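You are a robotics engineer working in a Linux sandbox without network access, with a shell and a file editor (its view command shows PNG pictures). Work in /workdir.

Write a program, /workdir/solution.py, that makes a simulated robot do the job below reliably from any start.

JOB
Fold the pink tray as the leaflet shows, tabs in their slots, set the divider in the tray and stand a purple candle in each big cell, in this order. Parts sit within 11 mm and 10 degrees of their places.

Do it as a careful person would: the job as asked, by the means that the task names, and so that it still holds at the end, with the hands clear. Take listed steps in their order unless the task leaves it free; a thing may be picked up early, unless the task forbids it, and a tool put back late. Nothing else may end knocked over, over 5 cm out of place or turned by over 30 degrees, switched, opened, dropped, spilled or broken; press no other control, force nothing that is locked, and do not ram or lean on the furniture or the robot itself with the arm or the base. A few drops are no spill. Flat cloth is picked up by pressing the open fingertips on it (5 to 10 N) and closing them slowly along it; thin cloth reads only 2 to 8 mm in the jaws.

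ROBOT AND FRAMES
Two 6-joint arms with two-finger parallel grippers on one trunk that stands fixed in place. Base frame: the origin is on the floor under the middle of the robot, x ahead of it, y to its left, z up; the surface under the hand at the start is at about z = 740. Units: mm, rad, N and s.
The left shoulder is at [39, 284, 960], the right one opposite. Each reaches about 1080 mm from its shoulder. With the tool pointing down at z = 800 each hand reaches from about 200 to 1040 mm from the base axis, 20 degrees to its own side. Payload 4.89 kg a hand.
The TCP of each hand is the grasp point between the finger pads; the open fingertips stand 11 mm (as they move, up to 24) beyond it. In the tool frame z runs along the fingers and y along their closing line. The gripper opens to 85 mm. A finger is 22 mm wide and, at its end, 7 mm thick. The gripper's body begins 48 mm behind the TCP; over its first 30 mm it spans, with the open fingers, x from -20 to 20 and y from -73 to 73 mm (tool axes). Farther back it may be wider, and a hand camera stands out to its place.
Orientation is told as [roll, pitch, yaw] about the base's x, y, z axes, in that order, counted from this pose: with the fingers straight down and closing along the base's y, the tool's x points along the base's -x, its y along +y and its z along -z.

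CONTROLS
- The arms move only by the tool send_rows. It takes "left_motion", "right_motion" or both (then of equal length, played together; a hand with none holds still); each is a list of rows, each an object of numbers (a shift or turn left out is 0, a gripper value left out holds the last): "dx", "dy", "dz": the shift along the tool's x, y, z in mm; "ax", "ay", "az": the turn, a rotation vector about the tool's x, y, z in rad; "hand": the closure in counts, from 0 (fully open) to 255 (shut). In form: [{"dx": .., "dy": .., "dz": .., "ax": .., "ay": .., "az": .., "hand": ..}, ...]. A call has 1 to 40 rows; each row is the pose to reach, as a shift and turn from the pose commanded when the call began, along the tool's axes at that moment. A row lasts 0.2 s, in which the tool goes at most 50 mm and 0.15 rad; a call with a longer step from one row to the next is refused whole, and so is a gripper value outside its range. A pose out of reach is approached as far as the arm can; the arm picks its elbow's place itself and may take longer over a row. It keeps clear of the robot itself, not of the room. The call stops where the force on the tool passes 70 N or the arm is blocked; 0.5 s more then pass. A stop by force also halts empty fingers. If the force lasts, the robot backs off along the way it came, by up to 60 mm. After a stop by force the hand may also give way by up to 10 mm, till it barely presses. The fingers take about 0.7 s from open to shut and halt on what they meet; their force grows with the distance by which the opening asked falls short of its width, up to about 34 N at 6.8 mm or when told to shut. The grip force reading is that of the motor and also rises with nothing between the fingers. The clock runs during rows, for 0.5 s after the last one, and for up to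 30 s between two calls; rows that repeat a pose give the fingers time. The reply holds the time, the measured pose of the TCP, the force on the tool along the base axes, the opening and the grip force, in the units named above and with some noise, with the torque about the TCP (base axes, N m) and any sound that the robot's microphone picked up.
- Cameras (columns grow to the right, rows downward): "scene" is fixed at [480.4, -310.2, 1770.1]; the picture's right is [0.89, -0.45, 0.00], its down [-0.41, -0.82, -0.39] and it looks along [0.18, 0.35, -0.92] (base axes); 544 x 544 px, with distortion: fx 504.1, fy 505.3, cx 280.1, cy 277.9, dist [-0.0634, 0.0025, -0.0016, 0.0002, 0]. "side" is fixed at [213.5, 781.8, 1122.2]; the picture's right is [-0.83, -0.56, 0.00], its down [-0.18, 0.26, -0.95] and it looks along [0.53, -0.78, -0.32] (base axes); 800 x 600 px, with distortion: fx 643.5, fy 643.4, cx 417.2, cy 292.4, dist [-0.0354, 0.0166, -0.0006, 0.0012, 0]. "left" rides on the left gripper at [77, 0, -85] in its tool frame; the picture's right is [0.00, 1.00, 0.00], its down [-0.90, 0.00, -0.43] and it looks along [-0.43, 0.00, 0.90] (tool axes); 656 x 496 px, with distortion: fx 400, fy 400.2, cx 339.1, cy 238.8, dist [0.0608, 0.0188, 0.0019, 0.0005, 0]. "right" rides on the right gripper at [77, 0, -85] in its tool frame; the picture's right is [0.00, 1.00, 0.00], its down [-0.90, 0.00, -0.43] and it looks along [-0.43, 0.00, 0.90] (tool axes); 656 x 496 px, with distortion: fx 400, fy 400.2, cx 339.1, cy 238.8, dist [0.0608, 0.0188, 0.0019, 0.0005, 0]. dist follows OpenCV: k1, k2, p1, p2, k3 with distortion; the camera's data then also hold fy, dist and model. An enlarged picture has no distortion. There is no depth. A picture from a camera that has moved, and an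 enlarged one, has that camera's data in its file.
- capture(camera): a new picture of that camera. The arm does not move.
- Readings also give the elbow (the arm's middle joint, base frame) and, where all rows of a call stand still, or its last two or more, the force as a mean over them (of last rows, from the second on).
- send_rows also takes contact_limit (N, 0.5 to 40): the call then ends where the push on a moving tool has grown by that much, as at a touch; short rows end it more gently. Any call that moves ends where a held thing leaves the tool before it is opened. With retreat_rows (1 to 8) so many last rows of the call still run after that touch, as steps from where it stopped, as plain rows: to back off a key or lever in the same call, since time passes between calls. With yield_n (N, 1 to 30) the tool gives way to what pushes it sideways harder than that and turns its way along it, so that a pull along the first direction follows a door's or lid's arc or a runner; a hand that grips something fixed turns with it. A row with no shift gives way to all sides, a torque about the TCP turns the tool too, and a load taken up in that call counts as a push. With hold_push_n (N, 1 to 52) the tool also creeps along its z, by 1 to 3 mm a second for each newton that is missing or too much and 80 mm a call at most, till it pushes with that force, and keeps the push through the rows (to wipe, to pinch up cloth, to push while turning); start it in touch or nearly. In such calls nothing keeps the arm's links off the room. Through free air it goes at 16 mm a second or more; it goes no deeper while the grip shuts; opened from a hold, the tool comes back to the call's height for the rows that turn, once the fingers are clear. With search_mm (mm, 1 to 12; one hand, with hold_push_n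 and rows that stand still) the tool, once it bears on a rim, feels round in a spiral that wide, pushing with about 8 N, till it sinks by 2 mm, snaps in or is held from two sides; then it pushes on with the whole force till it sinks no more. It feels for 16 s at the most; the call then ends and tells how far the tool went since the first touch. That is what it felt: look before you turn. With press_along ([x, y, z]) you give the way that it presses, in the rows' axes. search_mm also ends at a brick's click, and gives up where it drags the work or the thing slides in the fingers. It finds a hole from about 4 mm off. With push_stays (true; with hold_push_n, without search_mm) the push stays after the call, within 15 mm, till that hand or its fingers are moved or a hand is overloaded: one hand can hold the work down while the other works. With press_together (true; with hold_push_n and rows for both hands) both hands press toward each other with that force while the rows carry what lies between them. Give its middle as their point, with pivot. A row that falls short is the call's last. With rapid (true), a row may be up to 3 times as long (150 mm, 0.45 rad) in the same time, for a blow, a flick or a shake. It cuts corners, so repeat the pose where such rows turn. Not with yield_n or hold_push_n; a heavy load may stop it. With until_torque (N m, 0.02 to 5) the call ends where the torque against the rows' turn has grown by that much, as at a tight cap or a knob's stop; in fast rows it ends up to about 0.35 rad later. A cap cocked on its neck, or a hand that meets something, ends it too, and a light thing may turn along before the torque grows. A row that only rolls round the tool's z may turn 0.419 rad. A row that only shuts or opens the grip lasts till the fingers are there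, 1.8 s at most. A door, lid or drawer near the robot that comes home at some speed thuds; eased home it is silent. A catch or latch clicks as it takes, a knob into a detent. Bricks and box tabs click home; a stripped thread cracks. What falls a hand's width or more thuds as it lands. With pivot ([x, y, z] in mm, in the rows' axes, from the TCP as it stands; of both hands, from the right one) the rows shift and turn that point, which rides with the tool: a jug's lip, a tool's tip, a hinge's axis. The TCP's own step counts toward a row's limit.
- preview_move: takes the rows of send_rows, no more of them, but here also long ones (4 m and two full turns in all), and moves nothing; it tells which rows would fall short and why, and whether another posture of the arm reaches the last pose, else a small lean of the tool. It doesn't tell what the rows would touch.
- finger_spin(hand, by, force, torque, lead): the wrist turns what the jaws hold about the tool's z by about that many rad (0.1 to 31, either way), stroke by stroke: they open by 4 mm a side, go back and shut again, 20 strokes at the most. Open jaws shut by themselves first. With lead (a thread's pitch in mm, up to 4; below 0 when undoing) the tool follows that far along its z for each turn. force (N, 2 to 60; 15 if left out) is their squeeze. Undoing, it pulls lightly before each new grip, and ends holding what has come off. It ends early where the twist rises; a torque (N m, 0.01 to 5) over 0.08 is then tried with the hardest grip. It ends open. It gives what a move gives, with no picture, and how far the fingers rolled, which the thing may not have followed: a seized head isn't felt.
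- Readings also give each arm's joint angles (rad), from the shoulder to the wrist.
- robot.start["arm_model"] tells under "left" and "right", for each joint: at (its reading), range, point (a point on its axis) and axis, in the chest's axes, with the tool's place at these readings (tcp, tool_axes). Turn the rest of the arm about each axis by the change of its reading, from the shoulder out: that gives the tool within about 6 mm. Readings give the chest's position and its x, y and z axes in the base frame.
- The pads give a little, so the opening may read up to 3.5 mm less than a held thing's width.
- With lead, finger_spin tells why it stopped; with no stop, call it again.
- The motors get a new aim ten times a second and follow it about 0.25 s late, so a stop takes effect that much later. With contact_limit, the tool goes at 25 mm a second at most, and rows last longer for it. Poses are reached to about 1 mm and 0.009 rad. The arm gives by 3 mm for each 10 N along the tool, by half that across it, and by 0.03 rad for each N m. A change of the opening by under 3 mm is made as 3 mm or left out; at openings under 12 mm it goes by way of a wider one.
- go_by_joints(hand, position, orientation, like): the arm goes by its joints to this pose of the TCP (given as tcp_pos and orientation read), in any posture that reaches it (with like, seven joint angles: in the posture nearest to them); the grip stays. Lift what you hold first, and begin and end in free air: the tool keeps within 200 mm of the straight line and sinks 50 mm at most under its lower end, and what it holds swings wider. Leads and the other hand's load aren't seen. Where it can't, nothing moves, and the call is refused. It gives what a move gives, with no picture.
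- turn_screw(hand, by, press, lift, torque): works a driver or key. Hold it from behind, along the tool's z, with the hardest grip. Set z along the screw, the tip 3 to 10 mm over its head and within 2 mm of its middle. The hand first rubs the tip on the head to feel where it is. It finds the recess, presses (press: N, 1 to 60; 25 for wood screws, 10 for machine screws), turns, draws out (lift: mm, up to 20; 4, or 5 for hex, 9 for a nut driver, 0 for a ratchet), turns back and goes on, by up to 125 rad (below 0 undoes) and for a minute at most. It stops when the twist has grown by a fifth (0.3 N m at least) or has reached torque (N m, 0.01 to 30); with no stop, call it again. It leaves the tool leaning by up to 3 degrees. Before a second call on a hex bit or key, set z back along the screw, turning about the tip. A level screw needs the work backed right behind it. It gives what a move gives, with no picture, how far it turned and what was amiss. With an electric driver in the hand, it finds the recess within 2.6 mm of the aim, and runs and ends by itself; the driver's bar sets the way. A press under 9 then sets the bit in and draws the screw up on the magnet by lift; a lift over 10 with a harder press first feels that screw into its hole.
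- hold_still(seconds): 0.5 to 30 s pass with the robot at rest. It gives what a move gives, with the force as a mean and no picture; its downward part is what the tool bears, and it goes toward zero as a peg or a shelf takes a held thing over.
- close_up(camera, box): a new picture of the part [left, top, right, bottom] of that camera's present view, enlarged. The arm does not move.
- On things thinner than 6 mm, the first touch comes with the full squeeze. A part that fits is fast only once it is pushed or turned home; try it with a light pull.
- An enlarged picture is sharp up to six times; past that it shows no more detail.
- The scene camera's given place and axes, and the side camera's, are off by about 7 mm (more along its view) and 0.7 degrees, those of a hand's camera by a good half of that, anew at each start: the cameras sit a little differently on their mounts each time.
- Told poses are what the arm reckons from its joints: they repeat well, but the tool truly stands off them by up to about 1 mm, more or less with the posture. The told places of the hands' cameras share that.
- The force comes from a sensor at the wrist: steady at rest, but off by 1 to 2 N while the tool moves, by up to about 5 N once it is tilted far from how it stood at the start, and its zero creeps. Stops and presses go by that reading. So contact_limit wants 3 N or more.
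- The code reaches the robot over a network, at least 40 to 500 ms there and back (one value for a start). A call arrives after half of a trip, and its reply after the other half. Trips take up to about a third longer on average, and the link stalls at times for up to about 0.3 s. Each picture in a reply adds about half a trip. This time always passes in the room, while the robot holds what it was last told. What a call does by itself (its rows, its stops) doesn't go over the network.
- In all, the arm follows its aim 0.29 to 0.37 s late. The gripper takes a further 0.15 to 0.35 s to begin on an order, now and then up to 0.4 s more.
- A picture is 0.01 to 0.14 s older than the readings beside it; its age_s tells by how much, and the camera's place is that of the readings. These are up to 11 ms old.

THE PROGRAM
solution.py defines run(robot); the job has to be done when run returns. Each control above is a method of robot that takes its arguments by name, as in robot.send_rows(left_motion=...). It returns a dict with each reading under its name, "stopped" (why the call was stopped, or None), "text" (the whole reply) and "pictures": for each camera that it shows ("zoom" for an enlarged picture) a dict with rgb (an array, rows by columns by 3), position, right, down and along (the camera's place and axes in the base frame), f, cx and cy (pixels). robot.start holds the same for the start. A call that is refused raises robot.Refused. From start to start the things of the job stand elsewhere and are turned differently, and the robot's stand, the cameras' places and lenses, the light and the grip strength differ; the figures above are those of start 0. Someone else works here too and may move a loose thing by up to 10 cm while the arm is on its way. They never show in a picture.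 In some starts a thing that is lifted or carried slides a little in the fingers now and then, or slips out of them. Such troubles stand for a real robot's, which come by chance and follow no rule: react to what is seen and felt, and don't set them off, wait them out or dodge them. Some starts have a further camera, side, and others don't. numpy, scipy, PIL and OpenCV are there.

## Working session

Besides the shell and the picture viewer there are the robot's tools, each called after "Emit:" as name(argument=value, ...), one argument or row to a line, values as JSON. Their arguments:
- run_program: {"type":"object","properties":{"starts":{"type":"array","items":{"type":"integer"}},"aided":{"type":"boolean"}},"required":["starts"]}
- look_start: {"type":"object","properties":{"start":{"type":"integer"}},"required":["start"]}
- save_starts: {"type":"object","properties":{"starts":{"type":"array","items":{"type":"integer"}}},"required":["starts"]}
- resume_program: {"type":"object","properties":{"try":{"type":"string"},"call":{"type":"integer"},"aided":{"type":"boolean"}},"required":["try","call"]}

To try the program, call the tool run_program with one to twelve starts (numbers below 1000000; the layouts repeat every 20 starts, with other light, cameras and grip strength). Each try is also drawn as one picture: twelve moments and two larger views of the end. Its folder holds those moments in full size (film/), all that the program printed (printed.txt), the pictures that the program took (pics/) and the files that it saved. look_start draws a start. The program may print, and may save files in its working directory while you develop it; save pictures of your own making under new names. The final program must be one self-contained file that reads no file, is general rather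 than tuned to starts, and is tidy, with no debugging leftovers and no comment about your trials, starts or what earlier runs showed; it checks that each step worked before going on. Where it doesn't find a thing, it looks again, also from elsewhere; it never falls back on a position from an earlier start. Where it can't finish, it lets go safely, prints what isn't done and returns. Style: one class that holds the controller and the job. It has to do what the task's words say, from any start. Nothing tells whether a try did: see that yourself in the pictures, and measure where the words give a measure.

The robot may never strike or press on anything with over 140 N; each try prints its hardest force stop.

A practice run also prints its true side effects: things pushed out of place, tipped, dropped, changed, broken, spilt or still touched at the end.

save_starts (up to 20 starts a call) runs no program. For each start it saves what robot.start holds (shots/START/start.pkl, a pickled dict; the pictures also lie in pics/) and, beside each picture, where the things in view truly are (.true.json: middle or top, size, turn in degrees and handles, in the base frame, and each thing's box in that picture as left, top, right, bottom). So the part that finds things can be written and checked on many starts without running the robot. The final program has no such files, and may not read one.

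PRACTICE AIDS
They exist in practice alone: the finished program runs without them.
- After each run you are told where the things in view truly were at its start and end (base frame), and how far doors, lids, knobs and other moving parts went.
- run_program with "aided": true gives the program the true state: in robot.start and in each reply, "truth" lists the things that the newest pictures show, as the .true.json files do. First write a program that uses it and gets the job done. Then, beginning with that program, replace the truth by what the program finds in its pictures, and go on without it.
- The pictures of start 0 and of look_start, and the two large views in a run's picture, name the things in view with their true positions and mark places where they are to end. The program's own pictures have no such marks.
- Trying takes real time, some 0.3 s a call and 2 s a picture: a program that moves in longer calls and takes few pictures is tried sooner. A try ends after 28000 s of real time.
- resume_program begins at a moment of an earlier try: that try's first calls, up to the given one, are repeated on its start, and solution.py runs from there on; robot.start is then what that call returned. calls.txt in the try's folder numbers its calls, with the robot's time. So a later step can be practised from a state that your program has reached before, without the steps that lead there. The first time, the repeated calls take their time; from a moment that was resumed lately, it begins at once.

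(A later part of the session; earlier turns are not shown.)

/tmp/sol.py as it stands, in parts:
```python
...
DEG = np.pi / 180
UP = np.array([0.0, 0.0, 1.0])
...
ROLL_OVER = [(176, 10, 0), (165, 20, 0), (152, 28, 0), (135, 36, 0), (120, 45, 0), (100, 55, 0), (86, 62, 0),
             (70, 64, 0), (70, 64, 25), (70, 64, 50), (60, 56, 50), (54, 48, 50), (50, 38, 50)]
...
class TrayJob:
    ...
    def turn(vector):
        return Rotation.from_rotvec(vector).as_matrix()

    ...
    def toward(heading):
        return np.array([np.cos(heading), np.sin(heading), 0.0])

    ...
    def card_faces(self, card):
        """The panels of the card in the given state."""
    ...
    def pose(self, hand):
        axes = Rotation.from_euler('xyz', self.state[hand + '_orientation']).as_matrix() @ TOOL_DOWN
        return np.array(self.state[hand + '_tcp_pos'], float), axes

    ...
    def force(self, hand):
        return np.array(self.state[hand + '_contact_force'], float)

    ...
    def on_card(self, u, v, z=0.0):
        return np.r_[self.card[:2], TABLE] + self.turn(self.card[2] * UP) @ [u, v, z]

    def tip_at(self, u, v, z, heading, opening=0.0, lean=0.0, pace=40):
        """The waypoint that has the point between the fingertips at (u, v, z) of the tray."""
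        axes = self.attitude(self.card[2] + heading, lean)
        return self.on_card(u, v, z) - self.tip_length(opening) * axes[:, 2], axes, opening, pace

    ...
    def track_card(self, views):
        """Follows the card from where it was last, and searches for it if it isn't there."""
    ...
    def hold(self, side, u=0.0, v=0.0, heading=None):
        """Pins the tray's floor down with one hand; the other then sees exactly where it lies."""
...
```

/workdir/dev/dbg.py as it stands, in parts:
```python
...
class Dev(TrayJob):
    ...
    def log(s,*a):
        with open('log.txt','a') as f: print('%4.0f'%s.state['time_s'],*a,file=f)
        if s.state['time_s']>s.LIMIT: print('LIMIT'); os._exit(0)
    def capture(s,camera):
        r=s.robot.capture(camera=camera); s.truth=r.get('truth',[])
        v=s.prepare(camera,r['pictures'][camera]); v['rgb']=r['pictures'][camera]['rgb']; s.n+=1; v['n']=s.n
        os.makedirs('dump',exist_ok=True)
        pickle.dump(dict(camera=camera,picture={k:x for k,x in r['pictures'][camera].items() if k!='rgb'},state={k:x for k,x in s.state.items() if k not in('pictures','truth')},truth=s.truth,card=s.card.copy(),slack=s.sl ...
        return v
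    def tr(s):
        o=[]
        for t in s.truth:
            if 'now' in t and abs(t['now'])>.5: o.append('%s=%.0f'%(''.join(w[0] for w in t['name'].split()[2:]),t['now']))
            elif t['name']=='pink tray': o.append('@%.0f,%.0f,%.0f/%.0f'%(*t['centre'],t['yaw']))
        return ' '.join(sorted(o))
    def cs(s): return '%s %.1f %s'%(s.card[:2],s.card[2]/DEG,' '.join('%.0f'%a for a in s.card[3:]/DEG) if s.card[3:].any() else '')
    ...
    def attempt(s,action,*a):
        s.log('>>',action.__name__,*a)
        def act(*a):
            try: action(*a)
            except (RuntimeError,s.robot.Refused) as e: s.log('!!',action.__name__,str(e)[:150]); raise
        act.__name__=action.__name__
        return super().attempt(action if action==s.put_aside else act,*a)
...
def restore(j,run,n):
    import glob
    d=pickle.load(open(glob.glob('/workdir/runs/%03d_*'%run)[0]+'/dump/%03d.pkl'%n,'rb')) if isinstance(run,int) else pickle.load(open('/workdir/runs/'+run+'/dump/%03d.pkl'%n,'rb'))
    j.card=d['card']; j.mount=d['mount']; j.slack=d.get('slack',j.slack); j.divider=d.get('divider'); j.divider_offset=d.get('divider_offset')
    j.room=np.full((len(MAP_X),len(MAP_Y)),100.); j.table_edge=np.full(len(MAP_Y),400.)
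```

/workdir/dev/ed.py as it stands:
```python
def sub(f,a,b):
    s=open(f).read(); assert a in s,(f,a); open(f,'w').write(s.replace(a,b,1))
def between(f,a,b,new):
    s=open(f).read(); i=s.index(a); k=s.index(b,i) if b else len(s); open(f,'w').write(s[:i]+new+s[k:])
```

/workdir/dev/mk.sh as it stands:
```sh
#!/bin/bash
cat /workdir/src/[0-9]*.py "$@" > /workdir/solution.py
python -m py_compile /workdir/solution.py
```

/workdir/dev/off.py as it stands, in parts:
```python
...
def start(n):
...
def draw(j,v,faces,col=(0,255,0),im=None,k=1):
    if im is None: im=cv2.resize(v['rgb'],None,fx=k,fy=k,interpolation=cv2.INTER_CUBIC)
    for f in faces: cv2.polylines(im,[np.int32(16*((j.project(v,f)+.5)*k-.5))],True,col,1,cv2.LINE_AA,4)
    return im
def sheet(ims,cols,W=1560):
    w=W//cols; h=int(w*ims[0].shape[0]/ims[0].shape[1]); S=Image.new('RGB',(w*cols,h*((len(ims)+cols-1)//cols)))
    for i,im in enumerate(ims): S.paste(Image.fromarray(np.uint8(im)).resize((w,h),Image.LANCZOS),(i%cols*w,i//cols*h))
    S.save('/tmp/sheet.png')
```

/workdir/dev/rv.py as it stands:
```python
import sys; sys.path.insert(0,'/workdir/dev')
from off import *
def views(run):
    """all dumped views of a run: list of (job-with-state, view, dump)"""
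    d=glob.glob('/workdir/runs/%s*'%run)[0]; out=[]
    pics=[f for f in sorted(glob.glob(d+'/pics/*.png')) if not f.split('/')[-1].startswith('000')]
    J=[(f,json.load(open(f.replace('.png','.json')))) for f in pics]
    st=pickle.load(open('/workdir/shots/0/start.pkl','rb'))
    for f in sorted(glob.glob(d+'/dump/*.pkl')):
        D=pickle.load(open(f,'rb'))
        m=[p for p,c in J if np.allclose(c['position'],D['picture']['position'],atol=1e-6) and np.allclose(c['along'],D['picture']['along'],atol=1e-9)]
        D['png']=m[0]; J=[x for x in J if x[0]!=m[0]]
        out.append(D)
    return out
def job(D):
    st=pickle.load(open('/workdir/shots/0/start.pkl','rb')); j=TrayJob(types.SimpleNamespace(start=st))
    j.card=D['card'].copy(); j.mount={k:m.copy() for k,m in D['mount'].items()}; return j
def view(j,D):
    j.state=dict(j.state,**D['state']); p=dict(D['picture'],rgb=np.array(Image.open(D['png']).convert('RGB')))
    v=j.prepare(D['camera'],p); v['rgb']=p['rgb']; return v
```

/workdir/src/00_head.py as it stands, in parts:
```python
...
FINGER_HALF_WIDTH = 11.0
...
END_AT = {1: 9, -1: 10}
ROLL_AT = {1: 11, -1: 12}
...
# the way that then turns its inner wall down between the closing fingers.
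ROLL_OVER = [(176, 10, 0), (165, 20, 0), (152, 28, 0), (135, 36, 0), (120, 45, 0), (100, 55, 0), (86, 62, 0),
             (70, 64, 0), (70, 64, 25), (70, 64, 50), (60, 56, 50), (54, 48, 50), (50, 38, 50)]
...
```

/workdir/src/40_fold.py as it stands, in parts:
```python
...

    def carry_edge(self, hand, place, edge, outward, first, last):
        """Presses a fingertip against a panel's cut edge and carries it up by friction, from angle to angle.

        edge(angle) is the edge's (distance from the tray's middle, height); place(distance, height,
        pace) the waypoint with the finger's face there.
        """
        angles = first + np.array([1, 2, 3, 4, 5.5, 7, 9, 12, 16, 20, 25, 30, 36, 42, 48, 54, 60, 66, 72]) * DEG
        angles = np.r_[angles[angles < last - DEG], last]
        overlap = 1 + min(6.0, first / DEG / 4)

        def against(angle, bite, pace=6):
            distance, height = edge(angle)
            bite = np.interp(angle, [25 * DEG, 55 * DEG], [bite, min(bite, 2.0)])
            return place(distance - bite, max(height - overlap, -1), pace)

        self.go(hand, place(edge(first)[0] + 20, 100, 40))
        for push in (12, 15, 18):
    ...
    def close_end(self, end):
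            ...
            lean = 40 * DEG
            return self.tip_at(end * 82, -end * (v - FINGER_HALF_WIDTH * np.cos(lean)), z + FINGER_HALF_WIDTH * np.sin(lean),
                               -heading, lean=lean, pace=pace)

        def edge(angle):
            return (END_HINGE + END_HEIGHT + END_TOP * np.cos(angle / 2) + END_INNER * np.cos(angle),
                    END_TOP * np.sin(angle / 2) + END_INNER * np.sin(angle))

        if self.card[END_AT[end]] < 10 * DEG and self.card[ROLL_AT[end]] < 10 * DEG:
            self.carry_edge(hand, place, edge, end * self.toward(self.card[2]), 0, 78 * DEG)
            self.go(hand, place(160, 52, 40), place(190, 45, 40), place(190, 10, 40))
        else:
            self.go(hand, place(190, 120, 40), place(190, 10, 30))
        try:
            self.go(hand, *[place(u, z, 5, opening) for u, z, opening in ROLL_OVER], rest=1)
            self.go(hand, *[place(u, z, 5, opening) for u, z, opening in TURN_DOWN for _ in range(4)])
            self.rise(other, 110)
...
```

```bash
cd /workdir; for d in $(ls -d runs/03[34]*); do echo == $d; cut -c1-190 $d/log.txt | sed 's/ bw=[0-9]*//; s/ fw=[0-9]*//; s/ [lr][bf]e=[0-9]*//g'; done
```

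```text
== runs/033_start13
 412    l [  0.2 139.4 203.3] err [ 0.3  0.4 -0.5] F [ 0.4  0.3 -0.6] w85.3 clk 0
 412    r [   0.2 -139.   203.5] err [ 0.3  0.  -0.2] F [1.1 0.5 1.1] w84.8 clk 0
 412 insp [596.4 178.6] -0.9 91 91 91 82 91 81 91 0 91 0 sh0.88 @597,178,741/-1 riw=84 row=89 rwt=95 clk 0
 412 >> close_end -1
 416    l [33.6  0.2 69.7] err [-1.3  0.3 -0. ] F [0.8 0.2 1. ] w0.0 clk 0
 416        @597,178,741/-1 riw=84 row=89 rwt=95
 420    l [34.4  0.4 14.2] err [-0.5  0.5  0.5] F [0.6 0.6 1. ] w0.0 clk 0
 422    l [34.1  0.   5.7] err [-0.8  0.2 11. ] F [-6.5  0.8 26.9] w0.0 clk 0
 422        @597,178,741/-1 riw=84 row=89 rwt=95
 426    r [-209.5   -0.8  101.5] err [-0.1 -0.7  1.5] F [0.3 0.  0.5] w0.0 clk 0
 426        @597,178,741/-1 riw=84 row=89 rwt=95
 429    r [-195.9    0.1   -0.4] err [-0.5  0.2  0.6] F [0.3 0.2 0.7] w0.0 clk 0
 429        @597,178,741/-1 riw=84 row=89 rwt=95
 432    r [-186.7   -0.4    0.3] err [-0.8 -0.4  1.3] F [-0.2  0.4  1.4] w0.0 clk 0
 432        @597,178,741/-1 liw=-3 low=1 lwt=-2 riw=84 row=89 rwt=95
 434    r [-184.8   -0.5   -0.2] err [-0.9 -0.4  0.8] F [-0.5 -0.3  1.2] w0.0 clk 0
 434        @598,178,741/-1 liw=-4 low=2 lwt=-3 riw=84 row=89 rwt=95
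 435    r [-182.3   -0.5   -0.1] err [-0.3 -0.4  0.9] F [-0.6 -0.3  1.9] w0.0 clk 0
 435        @598,178,741/-1 liw=-5 low=3 lwt=-4 riw=84 row=89 rwt=95
 438    r [-180.4   -0.7    0.2] err [-0.4 -0.6  1.2] F [-0.5 -0.7  2.1] w0.0 clk 0
 438        @598,178,741/-1 liw=-4 low=2 lwt=-3 riw=84 row=89 rwt=95
 441    r [-175.2   -0.8   15.8] err [ 0.  -0.8  0.7] F [-0.   0.1  0.1] w0.0 clk 0
 441        @598,178,741/-1 liw=-2 low=1 lwt=-2 riw=84 row=89 rwt=95
 443    r [-195.7   -0.7    0.2] err [-0.2 -0.6  1.2] F [0.1 0.  0.3] w0.0 clk 0
 443        @598,178,741/-1 liw=-2 low=1 lwt=-2 riw=84 row=89 rwt=95
 446    r [-186.1   -0.6   -0.2] err [-0.1 -0.6  0.8] F [-0.4  0.4  1.6] w0.0 clk 0
 446        @598,178,741/-1 liw=-4 low=2 lwt=-3 riw=84 row=89 rwt=95
 448    r [-184.    -0.6    0.2] err [-0.  -0.5  1.2] F [ 0.1 -1.1  1.7] w0.0 clk 0
 448        @598,178,741/-1 liw=-4 low=2 lwt=-3 riw=84 row=89 rwt=95
 450    r [-182.3   -0.6   -0.1] err [-0.3 -0.5  0.9] F [-0.8 -0.1  1.5] w0.0 clk 0
 450        @598,178,741/-1 liw=-5 low=3 lwt=-4 riw=84 row=89 rwt=95
 452    r [-180.3   -0.5    0.1] err [-0.3 -0.4  1.1] F [-1.2 -0.8  2.1] w0.0 clk 0
 452        @598,178,741/-1 liw=-4 low=2 lwt=-3 riw=84 row=89 rwt=95
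 456    r [-175.    -0.5   15.6] err [ 0.1 -0.5  0.5] F [ 0.3 -0.2  0.3] w0.0 clk 0
 456        @598,178,741/-1 liw=-2 low=1 lwt=-2 riw=84 row=89 rwt=95
 458    r [-195.7   -0.2   -0.3] err [-0.3 -0.1  0.7] F [ 0.3 -0.1  0.5] w0.0 clk 0
 458        @598,178,741/-1 liw=-2 low=1 lwt=-2 riw=84 row=89 rwt=95
 461    r [-186.2   -1.     0.2] err [-0.3 -1.   1.2] F [-0.4 -0.2  1.7] w0.0 clk 0
 461        @598,178,741/-1 liw=-3 low=2 lwt=-2 riw=84 row=89 rwt=95
 463    r [-184.3   -0.8    0.4] err [-0.4 -0.7  1.4] F [-0.4 -0.4  0.7] w0.0 clk 0
 463        @598,178,741/-1 liw=-3 low=2 lwt=-3 riw=84 row=89 rwt=95
 464    r [-182.1   -0.7    0.3] err [-0.1 -0.6  1.3] F [-0.9  0.3  1.9] w0.0 clk 0
 464        @598,178,741/-1 liw=-4 low=2 lwt=-3 riw=84 row=89 rwt=95
 467    r [-180.6   -0.9   -0.1] err [-0.6 -0.8  0.9] F [-1.2 -0.3  2. ] w0.0 clk 0
 467        @598,178,741/-1 liw=-5 low=3 lwt=-4 riw=84 row=89 rwt=95
 470    r [-175.3   -0.2   15.6] err [-0.2 -0.2  0.5] F [ 0.2 -0.2  0. ] w0.0 clk 0
 470        @598,178,741/-1 liw=-2 low=1 lwt=-2 riw=84 row=89 rwt=95
 470 !! close_end the edge slipped off the finger
== runs/034_start0
 366    l [  0.7 138.4 204.2] err [ 0.8 -0.6  0.5] F [0.1 0.2 0.4] w84.8 clk 0
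 366    r [  -0.4 -138.7  204.2] err [-0.5  0.4  0.5] F [ 0.3 -0.4  0.4] w84.8 clk 0
 366 insp [601.1 116.2] 0.9 83 83 85 86 85 83 0 0 0 0 sh0.84 @601,116,741/-179 clk 0
 366 >> close_end 1
 370    r [-34.5   0.2  69. ] err [ 0.4  0.3 -0.6] F [-0.6  0.7  0.9] w0.0 clk 0
 370        @601,116,741/-179
 374    r [-34.8  -0.9  13.3] err [ 0.1 -0.8 -0.3] F [-0.4 -0.2  0.8] w0.0 clk 0
 376    r [-34.2   0.1   6. ] err [ 0.6  0.1 11.3] F [-5.5 -3.6 24.6] w0.0 clk 0
 376        @601,117,741/-179
 376 card l [601.4 115.8] 0.8 83 85 85 86 85 85 0 0 0 0 sh0.68 @601,117,741/-179
 380    l [208.6  -1.2  99.6] err [-0.7 -1.2 -0.4] F [ 0.4  0.1 -0.6] w0.0 clk 0
 380        @601,117,741/-179
 384    l [194.5  -1.    0. ] err [-0.8 -0.9  1. ] F [ 0.2 -0.9  1.2] w0.0 clk 0
 384        @601,117,741/-179
 387    l [186.   -0.8   1.6] err [ 0.1 -0.8  2.6] F [2.7 0.8 3.5] w0.0 clk 0
 387        @601,117,741/-179
 390    l [184.3  -0.9   1.7] err [ 0.4 -0.9  2.7] F [3.  0.4 3.8] w0.0 clk 0
 390        @601,117,741/-179
 392    l [181.8  -0.7   1.6] err [-0.1 -0.6  2.6] F [ 2.8 -0.2  4. ] w0.0 clk 0
 392        @601,117,741/-179
 395    l [180.4  -0.8   1.8] err [ 0.5 -0.7  2.8] F [2.7 0.6 4.6] w0.0 clk 0
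 395        @601,117,741/-179
 399    l [174.8  -0.9  15.4] err [-0.2 -0.8  0.3] F [ 0.2  0.2 -0.9] w0.0 clk 0
 399        @601,117,741/-179
 402    l [194.8  -0.8   0. ] err [-0.6 -0.8  1. ] F [ 0.5 -0.1  1.5] w0.0 clk 0
 402        @601,117,741/-179
 405    l [186.3  -1.    1.3] err [ 0.4 -1.   2.3] F [2.8 0.9 3.4] w0.0 clk 0
 405        @602,117,741/-179
 408    l [184.3  -1.    1.8] err [ 0.4 -1.   2.8] F [3.2 0.6 4. ] w0.0 clk 0
 408        @602,117,741/-179
 410    l [181.7  -1.1   1.8] err [-0.2 -1.   2.8] F [ 2.2 -0.3  3.7] w0.0 clk 0
 410        @602,117,741/-179
 412    l [180.2  -1.1   1.7] err [ 0.3 -1.   2.7] F [ 3.1 -0.   4.7] w0.0 clk 0
 412        @602,117,741/-179
 417    l [174.4  -0.9  15.4] err [-0.6 -0.8  0.3] F [ 0.4 -0.4 -0.7] w0.0 clk 0
 417        @602,117,741/-179
 420    l [194.9  -0.7   0.1] err [-0.5 -0.7  1.1] F [1.2 0.3 1.2] w0.0 clk 0
 420        @602,117,741/-179
 423    l [185.8  -0.9   1.7] err [-0.1 -0.9  2.7] F [2.4 0.3 3.7] w0.0 clk 0
 423        @602,117,741/-179
 425    l [184.5  -1.1   1.6] err [ 0.6 -1.1  2.6] F [2.8 0.3 4.1] w0.0 clk 0
 425        @602,117,741/-179
 428    l [181.5  -1.    1.7] err [-0.4 -0.9  2.7] F [2.7 0.2 4.1] w0.0 clk 0
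 428        @602,117,741/-179
 430    l [179.9  -1.    1.8] err [ 0.  -1.   2.8] F [3.1 0.8 5. ] w0.0 clk 0
 430        @602,117,741/-179
 434    l [174.2  -0.5  15.5] err [-0.8 -0.4  0.4] F [-0.2  0.1 -0.7] w0.0 clk 0
 434        @602,117,741/-179
 434 !! close_end the edge slipped off the finger
```

```bash
cd /workdir; grep -i edge runs/028_start17/log.txt | head -3; cat > /tmp/x.py <<'E'
class D2(Dev):
    def go(s,hand,*w,rest=0):
        if len(w) in (len(ROLL_OVER),10) and hand==s.watcher and w[0][3]<7 and (len(w)!=10 or not rest):
            for x in w:
                super().go(hand,x); s.peek()
            if len(w)==len(ROLL_OVER): raise RuntimeError('enough')
            return
        super().go(hand,*w,rest=rest)
        if hand==s.watcher: s.peek()
    def peek(s):
        s.truth=s.robot.capture(camera=s.watcher).get('truth',[])
        a={''.join(w[0] for w in t['name'].split()[2:]):t['now'] for t in s.truth if 'now' in t}
        s.log('      ',*['%s=%.0f'%(k,a[k]) for k in a if k[0]==s.which and k[2:] in 'wt' and len(k)==3])
def run(robot):
    j=D2(robot); j.VERBOSE=True
    restore(j,'032_start13',37); j.watcher='right'; j.which='l'; j.attempt(j.close_end,-1)
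E
dev/mk.sh dev/dbg.py /tmp/x.py; cat > dev/lg.sh <<'E'
#!/bin/bash
# merged verbose log of the newest run
d=$(ls -d /workdir/runs/* | tail -1); echo $d; cut -c1-200 $d/log.txt | awk '{ if ($0 ~ /^ *[0-9]+        /) {$1=""; printf " |%s", $0} else printf "\n%s",$0 }' | sed 's/err \[[^]]*\]//; s/  */ /g'
E
chmod +x dev/lg.sh
```

```text
grep: runs/028_start17/log.txt: No such file or directory
```

Emit:
resume_program(
  try="032_start13",
  call=166,
  aided=true,
)

```text
start 13: the program ran to its end; ended at 464 s after 42 calls; force stops 0; side effects: market tray is still touched; picture: runs/035_start13/film.png
truly, at the start (base frame, mm): pink tray middle [698.0, 264.0, 741.0], turned -85.0 degrees; card divider middle [577.0, -66.0, 762.0], turned 43.0 degrees; blossom candle middle [751.0, -76.0, 773.0], turned 26.0 degrees; blossom candle middle [690.0, -183.0, 773.0], turned -40.0 degrees; blossom candle middle [807.0, -199.0, 759.0], turned -103.0 degrees; pink tray front wall middle [619.0, 256.0, 741.0], turned to -0.0 degrees (shut 90.0, open 0.0); pink tray back wall middle [777.0, 271.0, 741.0], turned to -0.0 degrees (shut 90.0, open 0.0); pink tray left outer wall middle [688.0, 373.0, 741.0], turned to 0.0 degrees (shut 90.0, open 0.0); pink tray right outer wall middle [708.0, 155.0, 741.0], turned to 0.0 degrees (shut 90.0, open 0.0); pink tray left front ear middle [610.0, 364.0, 741.0], turned to -0.0 degrees (shut 90.0, open 0.0); pink tray right front ear middle [631.0, 149.0, 741.0], turned to -0.0 degrees (shut 90.0, open 0.0); pink tray left wall top middle [685.0, 399.0, 741.0], turned to -0.0 degrees (shut 90.0, open 0.0); pink tray right wall top middle [711.0, 129.0, 741.0], turned to -0.0 degrees (shut 90.0,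 open 0.0); pink tray left back ear middle [766.0, 378.0, 741.0], turned to 0.0 degrees (shut 90.0, open 0.0); pink tray right back ear middle [786.0, 164.0, 741.0], turned to -0.0 degrees (shut 90.0, open 0.0); candle board middle [684.0, -103.0, 746.0], turned -103.0 degrees
truly, at the end (base frame, mm): pink tray middle [598.0, 178.0, 741.0], turned -1.0 degrees; card divider middle [577.0, -66.0, 762.0], turned 43.0 degrees; blossom candle middle [751.0, -76.0, 773.0], turned 26.0 degrees; blossom candle middle [690.0, -183.0, 773.0], turned -40.0 degrees; blossom candle middle [807.0, -199.0, 759.0], turned -103.0 degrees; pink tray left inner wall middle [438.0, 181.0, 741.0], turned to -1.6 degrees (shut 90.0, open 0.0); pink tray right inner wall middle [679.0, 177.0, 765.0], turned to 84.3 degrees (shut 90.0, open 0.0); pink tray right outer wall middle [684.0, 177.0, 765.0], turned to 89.4 degrees (shut 90.0, open 0.0); pink tray right wall top middle [682.0, 177.0, 788.0], turned to 94.8 degrees (shut 90.0, open 0.0); pink tray right back ear middle [682.0, 210.0, 764.0], turned to 89.5 degrees (shut 90.0, open 0.0); pink tray left wall top middle [463.0, 180.0, 742.0], turned to -1.6 degrees (shut 90.0, open 0.0); pink tray back wall middle [599.0, 236.0, 765.0], turned to 87.3 degrees (shut 90.0, open 0.0); pink tray front wall middle [597.0, 121.0, 765.0], turned to 87.2 degrees (shut 90.0, open 0.0); pink tray left outer wall middle [489.0, 180.0, 741.0], turned to 1.0 degrees (shut 90.0, open 0.0); pink tray left front ear middle [512.0, 147.0, 764.0], turned to 83.2 degrees (shut 90.0, open 0.0); pink tray left back ear middle [513.0, 213.0, 764.0], turned to 83.3 degrees (shut 90.0, open 0.0)
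truly, parts that move: pink tray front wall turns from 90 (shut) to 0 (open) degrees: -0 at the start, -0 to 87.2 on the way, 87.2 at the end; pink tray back wall turns from 90 (shut) to 0 (open) degrees: -0 at the start, -0 to 87.3 on the way, 87.3 at the end; pink tray left outer wall turns from 90 (shut) to 0 (open) degrees: 0 at the start, -0.1 to 3.5 on the way, 1 at the end; pink tray right outer wall turns from 90 (shut) to 0 (open) degrees: 0 at the start, 0 to 89.4 on the way, 89.4 at the end; pink tray left front ear turns from 90 (shut) to 0 (open) degrees: -0 at the start, -0 to 83.3 on the way, 83.2 at the end; pink tray right front ear turns from 90 (shut) to 0 (open) degrees: -0 at the start, -0 to -0 on the way, -0 at the end; pink tray left wall top turns from 90 (shut) to 0 (open) degrees: -0 at the start, -4.9 to -0 on the way, -1.6 at the end; pink tray right wall top turns from 90 (shut) to 0 (open) degrees: -0 at the start, -0 to 94.9 on the way, 94.8 at the end
close end: the edge slipped off the finger
```

```bash
/workdir/dev/lg.sh
```

```text
/workdir/runs/035_start13

 411 >> close_end -1
 414 l [34.7 -0.4 69.8] F [0.9 0.2 0.2] w0.0 clk 0
 418 l [33.9 -0.7 14.7] F [0.8 0.4 0.2] w0.0 clk 0
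 420 l [34.3 -0.7 5.4] F [-6.1 1. 26. ] w0.0 clk 0
 423 r [-209.5 0.1 100.6] F [ 0.7 -0.2 0.4] w0.0 clk 0 | liw=-0 lwt=-0 low=0
 426 r [-196. -0. -0.2] F [ 0.4 -0.1 0.4] w0.0 clk 0 | liw=-0 lwt=-0 low=0
 429 r [-186.3 0.3 0.2] F [ 0.7 -0.5 1.9] w0.0 clk 0 | liw=-3 lwt=-2 low=2
 431 r [-184.9 0.1 -0.4] F [-0.9 -0.1 2.2] w0.0 clk 0 | liw=-5 lwt=-4 low=3
 433 r [-183. -0.3 -0.6] F [-0.7 -0.3 2.1] w0.0 clk 0 | liw=-5 lwt=-4 low=3
 434 r [-180.7 0.1 -0.5] F [-1. -0.6 2.2] w0.0 clk 0 | liw=-6 lwt=-5 low=3
 438 r [-176.4 0.1 15.2] F [0.4 0.3 0.1] w0.0 clk 0 | liw=-2 lwt=-2 low=1
 440 r [-196.4 0.3 -0.6] F [ 0.3 -0.3 0.8] w0.0 clk 0 | liw=-2 lwt=-2 low=1
 442 r [-186.7 -0.1 -0.9] F [-0.7 0.2 2.1] w0.0 clk 0 | liw=-5 lwt=-4 low=3
 444 r [-184.3 -0.2 -0.4] F [-1.1 -0.9 1.8] w0.0 clk 0 | liw=-5 lwt=-4 low=3
 446 r [-182.9 0. -0.5] F [-1.1 -0. 1.9] w0.0 clk 0 | liw=-6 lwt=-4 low=3
 448 r [-180.9 -0.2 -0.7] F [-1.1 -0.7 2.2] w0.0 clk 0 | liw=-6 lwt=-5 low=4
 451 r [-175.5 0.5 15.2] F [ 0.3 -0.3 0. ] w0.0 clk 0 | liw=-2 lwt=-2 low=1
 453 r [-195.5 -0.4 -1.1] F [ 0.2 -0.1 0.6] w0.0 clk 0 | liw=-2 lwt=-2 low=1
 455 r [-186.3 0.3 -0.2] F [-0.1 -0.3 1.6] w0.0 clk 0 | liw=-4 lwt=-3 low=2
 457 r [-184.6 0.1 -0.7] F [-0.9 -0.2 1.6] w0.0 clk 0 | liw=-5 lwt=-4 low=3
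 459 r [-183.1 0. -0.8] F [-1.2 -0.2 2. ] w0.0 clk 0 | liw=-6 lwt=-4 low=3
 461 r [-180.8 -0.3 -0.1] F [-1. -1. 2.2] w0.0 clk 0 | liw=-5 lwt=-4 low=3
 464 r [-176.2 0.2 15.4] F [0.3 0.2 0.6] w0.0 clk 0 | liw=-2 lwt=-2 low=1
 464 !! close_end the edge slipped off the finger
```

```bash
cd /workdir; cat > /tmp/x.py <<'E'
def run(robot):
    j=Dev(robot)
    restore(j,'032_start0',33); end=1; heading=np.pi/2
    j.hold(-end, u=-end * 35, heading=heading + 135 * DEG)
    j.log('card',j.cs(),j.tr())
    hand='left'; E=182.3
    for name,hd,half in (('back',np.pi/2,7),('side',np.pi,11)):
        def place(u,z,pace): return j.tip_at(u+half,0,z,hd,0,pace=pace)
        j.go(hand,place(200,100,40))
        for z in (-1,-2.5,-4):
            j.go(hand,place(E+7,10,30),place(E+6,z,3),rest=1)
            out=[]
            for b in (-6,-2,0,1,2,3,4,5,6,7):
                j.go(hand,place(E-b,z,2),rest=2)
                p,R=j.pose(hand); T=j.turn(j.card[2]*UP); q=(p+R[:,2]*24-j.on_card(0,0))@T; F=j.force(hand)@T
                out.append('%d:u%.1f z%.1f F%.0f/%.0f'%(b,q[0]-half,q[2],F[0],F[2]))
            j.log(name,z,' | '.join(out))
            j.go(hand,place(E-7,10,5))
        j.go(hand,place(200,100,40))
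    j.capture('left'); j.log(j.tr())
E
dev/mk.sh dev/dbg.py /tmp/x.py
```

```text
(no output)
```

Emit:
resume_program(
  try="032_start0",
  call=139,
  aided=true,
)

```text
start 0: the program ran to its end; ended at 501 s after 81 calls; force stops 0; side effects: market tray is still touched; picture: runs/036_start0/film.png
truly, at the start (base frame, mm): pink tray middle [688.0, 191.0, 741.0], turned -152.0 degrees; card divider middle [616.0, -213.0, 762.0], turned 67.0 degrees; blossom candle middle [796.0, -60.0, 773.0], turned -64.0 degrees; blossom candle middle [826.0, -200.0, 766.0], turned -106.0 degrees; blossom candle middle [749.0, -224.0, 773.0], turned 178.0 degrees; pink tray front wall middle [651.0, 261.0, 741.0], turned to -0.0 degrees (shut 90.0, open 0.0); pink tray right outer wall middle [591.0, 140.0, 741.0], turned to 0.0 degrees (shut 90.0, open 0.0); pink tray right front ear middle [556.0, 209.0, 741.0], turned to -0.0 degrees (shut 90.0, open 0.0); pink tray back wall middle [725.0, 121.0, 741.0], turned to -0.0 degrees (shut 90.0, open 0.0); pink tray right wall top middle [569.0, 127.0, 741.0], turned to -0.0 degrees (shut 90.0, open 0.0); pink tray right back ear middle [630.0, 72.0, 741.0], turned to -0.0 degrees (shut 90.0, open 0.0); pink tray right inner wall middle [546.0, 116.0, 741.0], turned to -0.0 degrees (shut 90.0, open 0.0); pink tray left outer wall middle [785.0, 242.0, 741.0], turned to 0.0 degrees (shut 90.0, open 0.0); pink tray left front ear middle [746.0, 310.0, 741.0], turned to -0.0 degrees (shut 90.0, open 0.0); candle board middle [697.0, -131.0, 746.0], turned -89.0 degrees; pink tray left wall top middle [807.0, 255.0, 741.0], turned to -0.0 degrees (shut 90.0, open 0.0)
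truly, at the end (base frame, mm): pink tray middle [599.0, 118.0, 741.0], turned -179.0 degrees; card divider middle [616.0, -213.0, 762.0], turned 67.0 degrees; blossom candle middle [796.0, -60.0, 773.0], turned -64.0 degrees; blossom candle middle [826.0, -200.0, 766.0], turned -106.0 degrees; blossom candle middle [749.0, -224.0, 773.0], turned 178.0 degrees; pink tray right back ear middle [514.0, 80.0, 767.0], turned to 84.4 degrees (shut 90.0, open 0.0); pink tray right front ear middle [513.0, 153.0, 767.0], turned to 85.7 degrees (shut 90.0, open 0.0); pink tray back wall middle [600.0, 57.0, 764.0], turned to 78.9 degrees (shut 90.0, open 0.0); pink tray right outer wall middle [490.0, 116.0, 741.0], turned to 0.4 degrees (shut 90.0, open 0.0); pink tray front wall middle [598.0, 178.0, 764.0], turned to 79.5 degrees (shut 90.0, open 0.0); pink tray right wall top middle [464.0, 116.0, 741.0], turned to -0.0 degrees (shut 90.0, open 0.0); pink tray right inner wall middle [438.0, 115.0, 742.0], turned to -0.0 degrees (shut 90.0, open 0.0); pink tray left back ear middle [685.0, 82.0, 767.0], turned to 85.2 degrees (shut 90.0, open 0.0); pink tray left inner wall middle [760.0, 120.0, 742.0], turned to 0.3 degrees (shut 90.0, open 0.0); pink tray left front ear middle [684.0, 155.0, 767.0], turned to 85.1 degrees (shut 90.0, open 0.0); pink tray left wall top middle [734.0, 120.0, 741.0], turned to 0.2 degrees (shut 90.0, open 0.0)
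truly, parts that move: pink tray front wall turns from 90 (shut) to 0 (open) degrees: -0 at the start, -0 to 79.5 on the way, 79.5 at the end; pink tray right outer wall turns from 90 (shut) to 0 (open) degrees: 0 at the start, 0 to 0.5 on the way, 0.4 at the end; pink tray right front ear turns from 90 (shut) to 0 (open) degrees: -0 at the start, -0 to 85.9 on the way, 85.7 at the end; pink tray back wall turns from 90 (shut) to 0 (open) degrees: -0 at the start, -0 to 79 on the way, 78.9 at the end; pink tray right wall top turns from 90 (shut) to 0 (open) degrees: -0 at the start, -0 to -0 on the way, -0 at the end; pink tray right back ear turns from 90 (shut) to 0 (open) degrees: -0 at the start, -0 to 84.6 on the way, 84.4 at the end; pink tray right inner wall turns from 90 (shut) to 0 (open) degrees: -0 at the start, -0 to -0 on the way, -0 at the end; pink tray left outer wall turns from 90 (shut) to 0 (open) degrees: 0 at the start, -0.1 to 0.7 on the way, -0.1 at the end
```

```bash
cd /workdir; cat $(ls -d runs/* | tail -1)/log.txt
```

```text
 373 card [601.5 115.9] 0.7 82 84 85 86 85 85 0 0 0 0 @601,116,741/-179 bw=79 fw=80 lbe=85 lfe=85 rbe=85 rfe=86
 394 back -1 -6:u188.2 z0.0 F1/3 | -2:u183.3 z0.1 F2/2 | 0:u182.1 z0.0 F1/1 | 1:u181.1 z0.1 F2/2 | 2:u180.5 z1.0 F3/4 | 3:u179.7 z1.6 F3/4 | 4:u178.9 z1.3 F4/5 | 5:u177.8 z1.7 F3/5 | 6:u176.2 z1.7 F3/4 | 7:u176.1 z1.6 F3/4
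 414 back -2.5 -6:u188.0 z0.2 F-0/5 | -2:u184.8 z0.0 F3/5 | 0:u183.5 z0.1 F3/4 | 1:u182.2 z0.2 F3/5 | 2:u181.1 z-0.1 F3/5 | 3:u180.6 z1.1 F4/6 | 4:u180.1 z1.4 F5/6 | 5:u178.2 z1.3 F4/6 | 6:u177.7 z1.5 F4/6 | 7:u177.4 z1.4 F5/7
 433 back -4 -6:u188.3 z0.0 F-2/8 | -2:u185.5 z0.1 F4/6 | 0:u183.9 z0.0 F4/6 | 1:u182.9 z0.0 F4/6 | 2:u181.5 z0.0 F4/6 | 3:u181.2 z-0.1 F4/6 | 4:u180.8 z0.4 F5/9 | 5:u179.1 z1.0 F6/9 | 6:u178.2 z1.3 F4/10 | 7:u177.4 z1.6 F5/9
 458 side -1 -6:u187.7 z0.1 F1/2 | -2:u184.5 z0.1 F2/3 | 0:u183.5 z0.0 F5/1 | 1:u183.4 z0.0 F9/1 | 2:u183.3 z0.1 F11/2 | 3:u183.2 z0.1 F12/2 | 4:u182.7 z0.1 F14/1 | 5:u181.9 z-0.1 F16/0 | 6:u180.6 z0.2 F17/1 | 7:u180.5 z0.2 F17/1
 478 side -2.5 -6:u187.8 z-0.2 F-1/5 | -2:u185.2 z-0.1 F3/4 | 0:u182.6 z-0.2 F3/4 | 1:u182.1 z0.0 F3/5 | 2:u180.8 z0.0 F5/4 | 3:u180.9 z0.0 F7/3 | 4:u180.9 z0.0 F9/3 | 5:u180.8 z0.1 F11/3 | 6:u180.7 z0.1 F14/2 | 7:u180.6 z0.1 F17/1
 497 side -4 -6:u188.1 z-0.1 F-1/6 | -2:u186.2 z-0.1 F5/7 | 0:u182.8 z-0.1 F4/6 | 1:u182.3 z0.0 F4/6 | 2:u181.5 z0.1 F4/6 | 3:u181.0 z0.1 F5/6 | 4:u181.0 z0.1 F6/6 | 5:u180.8 z0.1 F9/5 | 6:u180.9 z0.2 F12/6 | 7:u180.7 z0.2 F16/6
 500 @599,118,741/-179 bw=79 fw=80 lbe=85 lfe=85 rbe=84 rfe=86
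```

```bash
cd /workdir; cat > /tmp/a.py <<'E'
import sys; sys.path.insert(0,'/workdir/dev')
from rv import *
ims=[]
for run,t0,t1 in (('032_start4',270,330),('032_start2',225,285)):
    Ds=views(run)
    for i,D in enumerate(Ds):
        if t0<D['state']['time_s']<t1:
            T=[t for t in D['truth'] if t['name']=='pink tray']
            print(run,i,D['state']['time_s'],D['camera'],D['card'][:2],D['card'][2:]/DEG,T and (T[0]['centre'],T[0]['yaw']), D['state']['right_contact_force'])
            if Ds[i-1]['camera']=='right' and D['camera']=='left' and Ds[i+1]['state']['time_s']>D['state']['time_s']+10 and len(ims)<4:
                j=job(D); j.slack=D['slack']; v=view(j,D); sh=j.track_card([v]); print('   ->',j.card[:2],j.card[2:]/DEG,sh)
                ims.append(draw(j,v,j.card_faces(j.card)))
sheet(ims,2,1300)
E
python /tmp/a.py; awk '$2>272 && $2<320' runs/032_start4/calls.txt | tr '\n' ';'; ls runs/032_start4/film runs/032_start2/film
```

```text
032_start4 27 273.2 left [586.6 235.2] [ 0.  86.4 64.1  0.   0.   0.   0.   0.   0.   0.   0. ] ([587.0, 237.0, 741.0], 0.0) [-0.4, 0.2, 0.3]
032_start4 28 273.2 right [586.6 235.2] [ 0.  86.4 64.1  0.   0.   0.   0.   0.   0.   0.   0. ] ([587.0, 237.0, 741.0], 0.0) [-0.4, 0.2, 0.3]
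032_start4 29 280.8 left [587.1 236.2] [-0.  87.4 82.5  0.   0.  84.6 80.7  0.   0.   0.   0. ] ([587.0, 237.0, 741.0], 0.0) [-5.4, -3.8, 22.1]
   -> [586.6 236.4] [-0.1 62.8 82.7  0.   0.  83.7 81.1  0.   0.   0.   0. ] 0.8899521531100478
032_start4 30 318.9 left [586.6 236.4] [-0.1 62.8 82.7  0.   0.  83.7 81.1  0.   0.   0.   0. ] ([592.0, 233.0, 741.0], 1.0) [-0.4, 0.1, 0.5]
032_start4 31 318.9 right [586.6 236.4] [-0.1 62.8 82.7  0.   0.  83.7 81.1  0.   0.   0.   0. ] ([592.0, 233.0, 741.0], 1.0) [-0.4, 0.1, 0.5]
032_start4 32 326.4 left [593.2 232. ] [ 0.8 88.3 82.2  0.   0.  86.4 78.6  0.   0.   0.   0. ] ([592.0, 233.0, 741.0], 1.0) [-5.1, -4.0, 22.3]
   -> [593. 232.] [ 0.7 64.2 82.7  0.   0.  86.2 78.7  0.   0.   0.   0. ] 0.8502415458937198
032_start2 24 226.9 left [602.7  67.4] [-0.9 89.5 64.5  0.   0.   0.   0.   0.   0.   0.   0. ] ([603.0, 67.0, 741.0], 178.0) [0.0, 0.4, -0.1]
032_start2 25 226.9 right [602.7  67.4] [-0.9 89.5 64.5  0.   0.   0.   0.   0.   0.   0.   0. ] ([603.0, 67.0, 741.0], 178.0) [0.0, 0.4, -0.1]
032_start2 26 234.5 left [603.8  66.2] [-1.5 85.9 81.7  0.   0.  84.1 82.   0.   0.   0.   0. ] ([603.0, 67.0, 741.0], 178.0) [-5.3, -2.1, 24.5]
   -> [604.1  65.7] [-1.8 61.1 82.4  0.   0.  84.5 82.1  0.   0.   0.   0. ] 0.9
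032_start2 27 272.7 left [604.1  65.7] [-1.8 61.1 82.4  0.   0.  84.5 82.1  0.   0.   0.   0. ] ([597.0, 64.0, 741.0], -179.0) [0.0, 0.0, -0.3]
032_start2 28 272.7 right [604.1  65.7] [-1.8 61.1 82.4  0.   0.  84.5 82.1  0.   0.   0.   0. ] ([597.0, 64.0, 741.0], -179.0) [0.0, 0.0, -0.3]
032_start2 29 281.2 left [598.7  63.6] [ 0.9 87.4 81.4  0.   0.  85.5 82.1  0.   0.   0.   0. ] ([597.0, 65.0, 741.0], -179.0) [-5.5, -2.5, 22.5]
   -> [598.6  63. ] [ 0.8 61.1 83.3  0.   0.  85.8 82.1  0.   0.   0.   0. ] 0.888268156424581
113 273.2 s send_rows;114 273.3 s capture;115 273.5 s capture;116 275.7 s send_rows;117 278.7 s send_rows;118 280.8 s send_rows;119 280.9 s capture;120 289.8 s send_rows;121 292.3 s send_rows;122 294.2 s send_rows;123 297.5 s send_rows;124 306.2 s send_rows;125 307.1 s send_rows;126 309.0 s send_rows;127 311.5 s send_rows;128 312.4 s send_rows;129 314.3 s send_rows;130 318.9 s send_rows;131 319.0 s capture;132 319.1 s capture;runs/032_start2/film:
00_0s.png
01_25s.png
02_52s.png
03_92s.png
04_132s.png
05_173s.png
06_227s.png
07_293s.png
08_365s.png
09_509s.png
10_639s.png
11_752s.png

runs/032_start4/film:
00_0s.png
01_26s.png
02_70s.png
03_97s.png
04_139s.png
05_218s.png
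06_276s.png
07_391s.png
08_486s.png
09_605s.png
10_834s.png
11_889s.png
```

View /tmp/sheet.png

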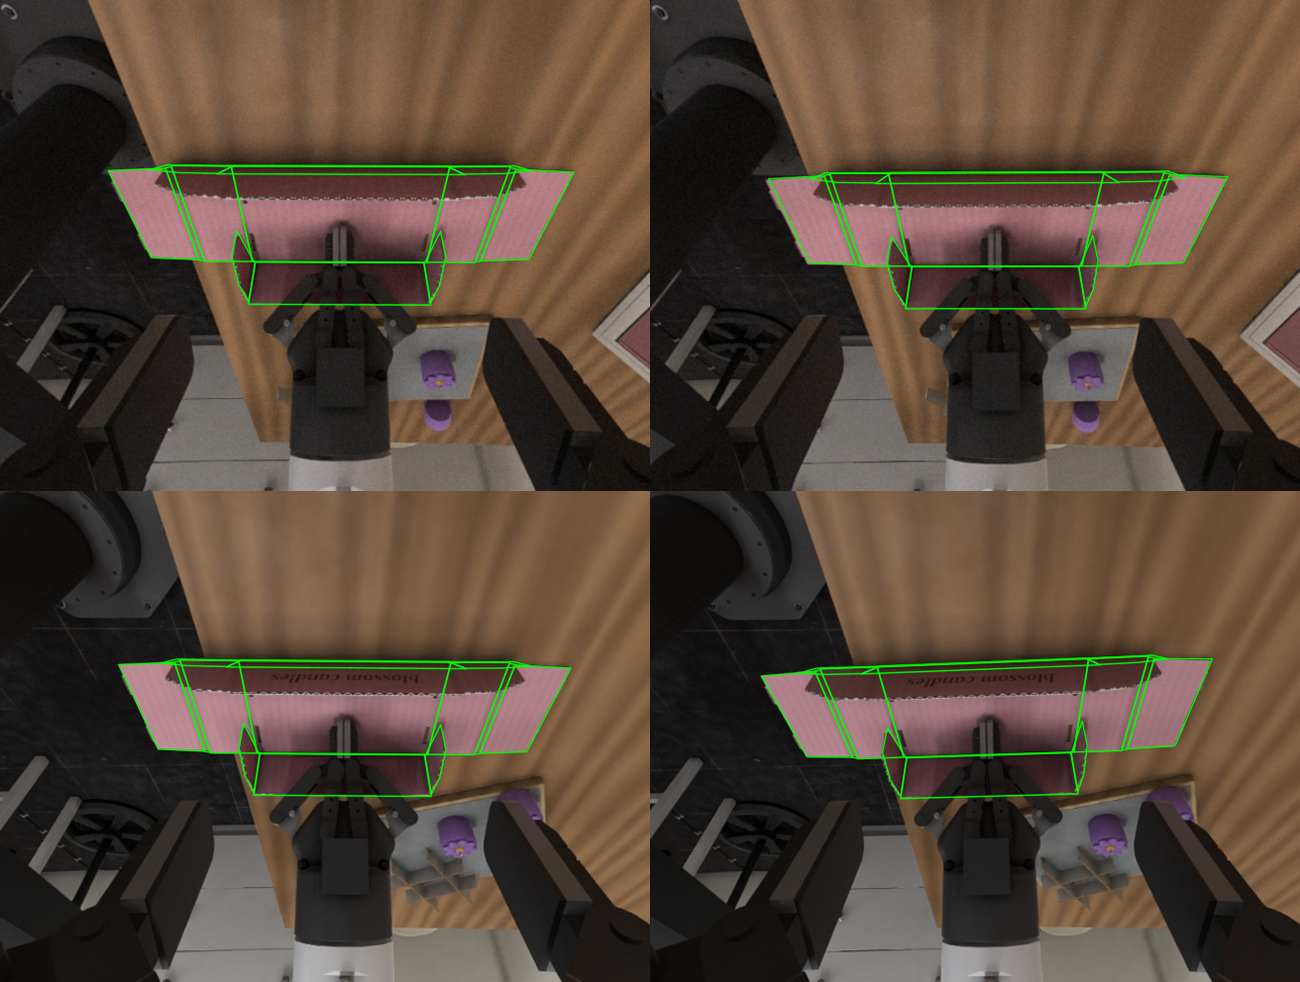

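```bash
cd /workdir; cat > /tmp/e.py <<'E'
import sys; sys.path.insert(0,'/workdir/dev')
from ed import *
f='src/40_fold.py'
sub(f,"def carry_edge(self, hand, place, edge, outward, first, last):\n        \"\"\"Presses a fingertip against","def carry_edge(self, hand, place, edge, outward, first, last, depth=1.0):\n        \"\"\"Presses the square side of the fingertips against")
sub(f,"overlap = 1 + min(6.0, first / DEG / 4)","overlap = depth + min(6.0, first / DEG / 4)")
sub(f,"max(height - overlap, -1), pace)","max(height - overlap, -depth), pace)")
between(f,"        if self.card[END_AT[end]] < 10 * DEG","        try:",'''        def side_on(u, z, pace):
            return self.tip_at(end * (u + FINGER_HALF_WIDTH), 0, z, np.pi, pace=pace)

        raised = max(self.card[END_AT[end]] + 2 * self.card[ROLL_AT[end]], 0)
        if raised < 17 * DEG:
            self.carry_edge(hand, side_on, edge, end * self.toward(self.card[2]), raised, 78 * DEG, depth=1 if end > 0 else 6)
            self.go(hand, side_on(160, 52, 40), side_on(190, 45, 40), place(190, 45, 40), place(190, 5, 40))
        else:
            self.go(hand, place(190, 120, 40), place(190, 5, 30))
''')
sub('src/00_head.py',"ROLL_OVER = [(176, 10, 0),","ROLL_OVER = [(179, 5, 0),")
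E
python /tmp/e.py; cat > /tmp/x.py <<'E'
class D2(Dev):
    def go(s,hand,*w,rest=0):
        if len(w) in (len(ROLL_OVER),10) and hand==s.watcher and w[0][3]<7 and (len(w)!=10 or not rest):
            for x in w:
                super().go(hand,x); s.peek()
            return
        super().go(hand,*w,rest=rest)
        if hand==s.watcher: s.peek()
    def peek(s):
        s.truth=s.robot.capture(camera=s.watcher).get('truth',[])
        a={''.join(w[0] for w in t['name'].split()[2:]):t['now'] for t in s.truth if 'now' in t}
        s.log('      ',*['%s=%.0f'%(k,a[k]) for k in (s.which+'ow',s.which+'wt',s.which+'iw') if k in a])
def run(robot):
    j=D2(robot); j.VERBOSE=True; j.which='l'
    if robot.start['time_s']<380:
        restore(j,'032_start0',33); j.watcher='left'; j.attempt(j.close_end,1)
    else:
        restore(j,'032_start13',37); j.watcher='right'; j.attempt(j.close_end,-1)
E
dev/mk.sh dev/dbg.py /tmp/x.py
```

```text
(no output)
```

Emit:
resume_program(
  try="032_start0",
  call=139,
  aided=true,
)

```text
start 0: the program ran to its end; ended at 460 s after 70 calls; force stops 0; side effects: none; picture: runs/037_start0/film.png
truly, at the start (base frame, mm): pink tray middle [688.0, 191.0, 741.0], turned -152.0 degrees; card divider middle [616.0, -213.0, 762.0], turned 67.0 degrees; blossom candle middle [796.0, -60.0, 773.0], turned -64.0 degrees; blossom candle middle [826.0, -200.0, 766.0], turned -106.0 degrees; blossom candle middle [749.0, -224.0, 773.0], turned 178.0 degrees; pink tray front wall middle [651.0, 261.0, 741.0], turned to -0.0 degrees (shut 90.0, open 0.0); pink tray right outer wall middle [591.0, 140.0, 741.0], turned to 0.0 degrees (shut 90.0, open 0.0); pink tray right front ear middle [556.0, 209.0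, 741.0], turned to -0.0 degrees (shut 90.0, open 0.0); pink tray back wall middle [725.0, 121.0, 741.0], turned to -0.0 degrees (shut 90.0, open 0.0); pink tray right wall top middle [569.0, 127.0, 741.0], turned to -0.0 degrees (shut 90.0, open 0.0); pink tray right back ear middle [630.0, 72.0, 741.0], turned to -0.0 degrees (shut 90.0, open 0.0); pink tray right inner wall middle [546.0, 116.0, 741.0], turned to -0.0 degrees (shut 90.0, open 0.0); pink tray left outer wall middle [785.0, 242.0, 741.0], turned to 0.0 degrees (shut 90.0, open 0.0); pink tray left front ear middle [746.0, 310.0, 741.0], turned to -0.0 degrees (shut 90.0, open 0.0); candle board middle [697.0, -131.0, 746.0], turned -89.0 degrees; pink tray left wall top middle [807.0, 255.0, 741.0], turned to -0.0 degrees (shut 90.0, open 0.0)
truly, at the end (base frame, mm): pink tray middle [602.0, 117.0, 741.0], turned -179.0 degrees; card divider middle [616.0, -213.0, 762.0], turned 67.0 degrees; blossom candle middle [796.0, -60.0, 773.0], turned -64.0 degrees; blossom candle middle [826.0, -200.0, 766.0], turned -106.0 degrees; blossom candle middle [749.0, -224.0, 773.0], turned 178.0 degrees; pink tray left wall top middle [686.0, 118.0, 788.0], turned to 87.2 degrees (shut 90.0, open 0.0); pink tray left inner wall middle [683.0, 118.0, 765.0], turned to 91.9 degrees (shut 90.0, open 0.0); pink tray left outer wall middle [688.0, 118.0, 765.0], turned to 89.4 degrees (shut 90.0, open 0.0); pink tray left back ear middle [686.0, 85.0, 764.0], turned to 89.5 degrees (shut 90.0, open 0.0); pink tray left front ear middle [685.0, 151.0, 764.0], turned to 89.5 degrees (shut 90.0, open 0.0); pink tray back wall middle [603.0, 60.0, 765.0], turned to 86.7 degrees (shut 90.0, open 0.0); pink tray front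 wall middle [601.0, 174.0, 765.0], turned to 86.7 degrees (shut 90.0, open 0.0); pink tray right back ear middle [517.0, 83.0, 764.0], turned to 84.5 degrees (shut 90.0, open 0.0); pink tray right front ear middle [516.0, 149.0, 764.0], turned to 85.8 degrees (shut 90.0, open 0.0); candle board middle [697.0, -131.0, 746.0], turned -89.0 degrees; pink tray right outer wall middle [493.0, 116.0, 741.0], turned to 0.3 degrees (shut 90.0, open 0.0)
truly, parts that move: pink tray front wall turns from 90 (shut) to 0 (open) degrees: -0 at the start, -0 to 86.7 on the way, 86.7 at the end; pink tray right outer wall turns from 90 (shut) to 0 (open) degrees: 0 at the start, 0 to 0.4 on the way, 0.3 at the end; pink tray right front ear turns from 90 (shut) to 0 (open) degrees: -0 at the start, -0 to 85.9 on the way, 85.8 at the end; pink tray back wall turns from 90 (shut) to 0 (open) degrees: -0 at the start, -0 to 86.7 on the way, 86.7 at the end; pink tray right wall top turns from 90 (shut) to 0 (open) degrees: -0 at the start, -0 to -0 on the way, -0 at the end; pink tray right back ear turns from 90 (shut) to 0 (open) degrees: -0 at the start, -0 to 84.6 on the way, 84.5 at the end; pink tray right inner wall turns from 90 (shut) to 0 (open) degrees: -0 at the start, -0 to -0 on the way, -0 at the end; pink tray left outer wall turns from 90 (shut) to 0 (open) degrees: 0 at the start, -0.1 to 90.5 on the way, 89.4 at the end
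```

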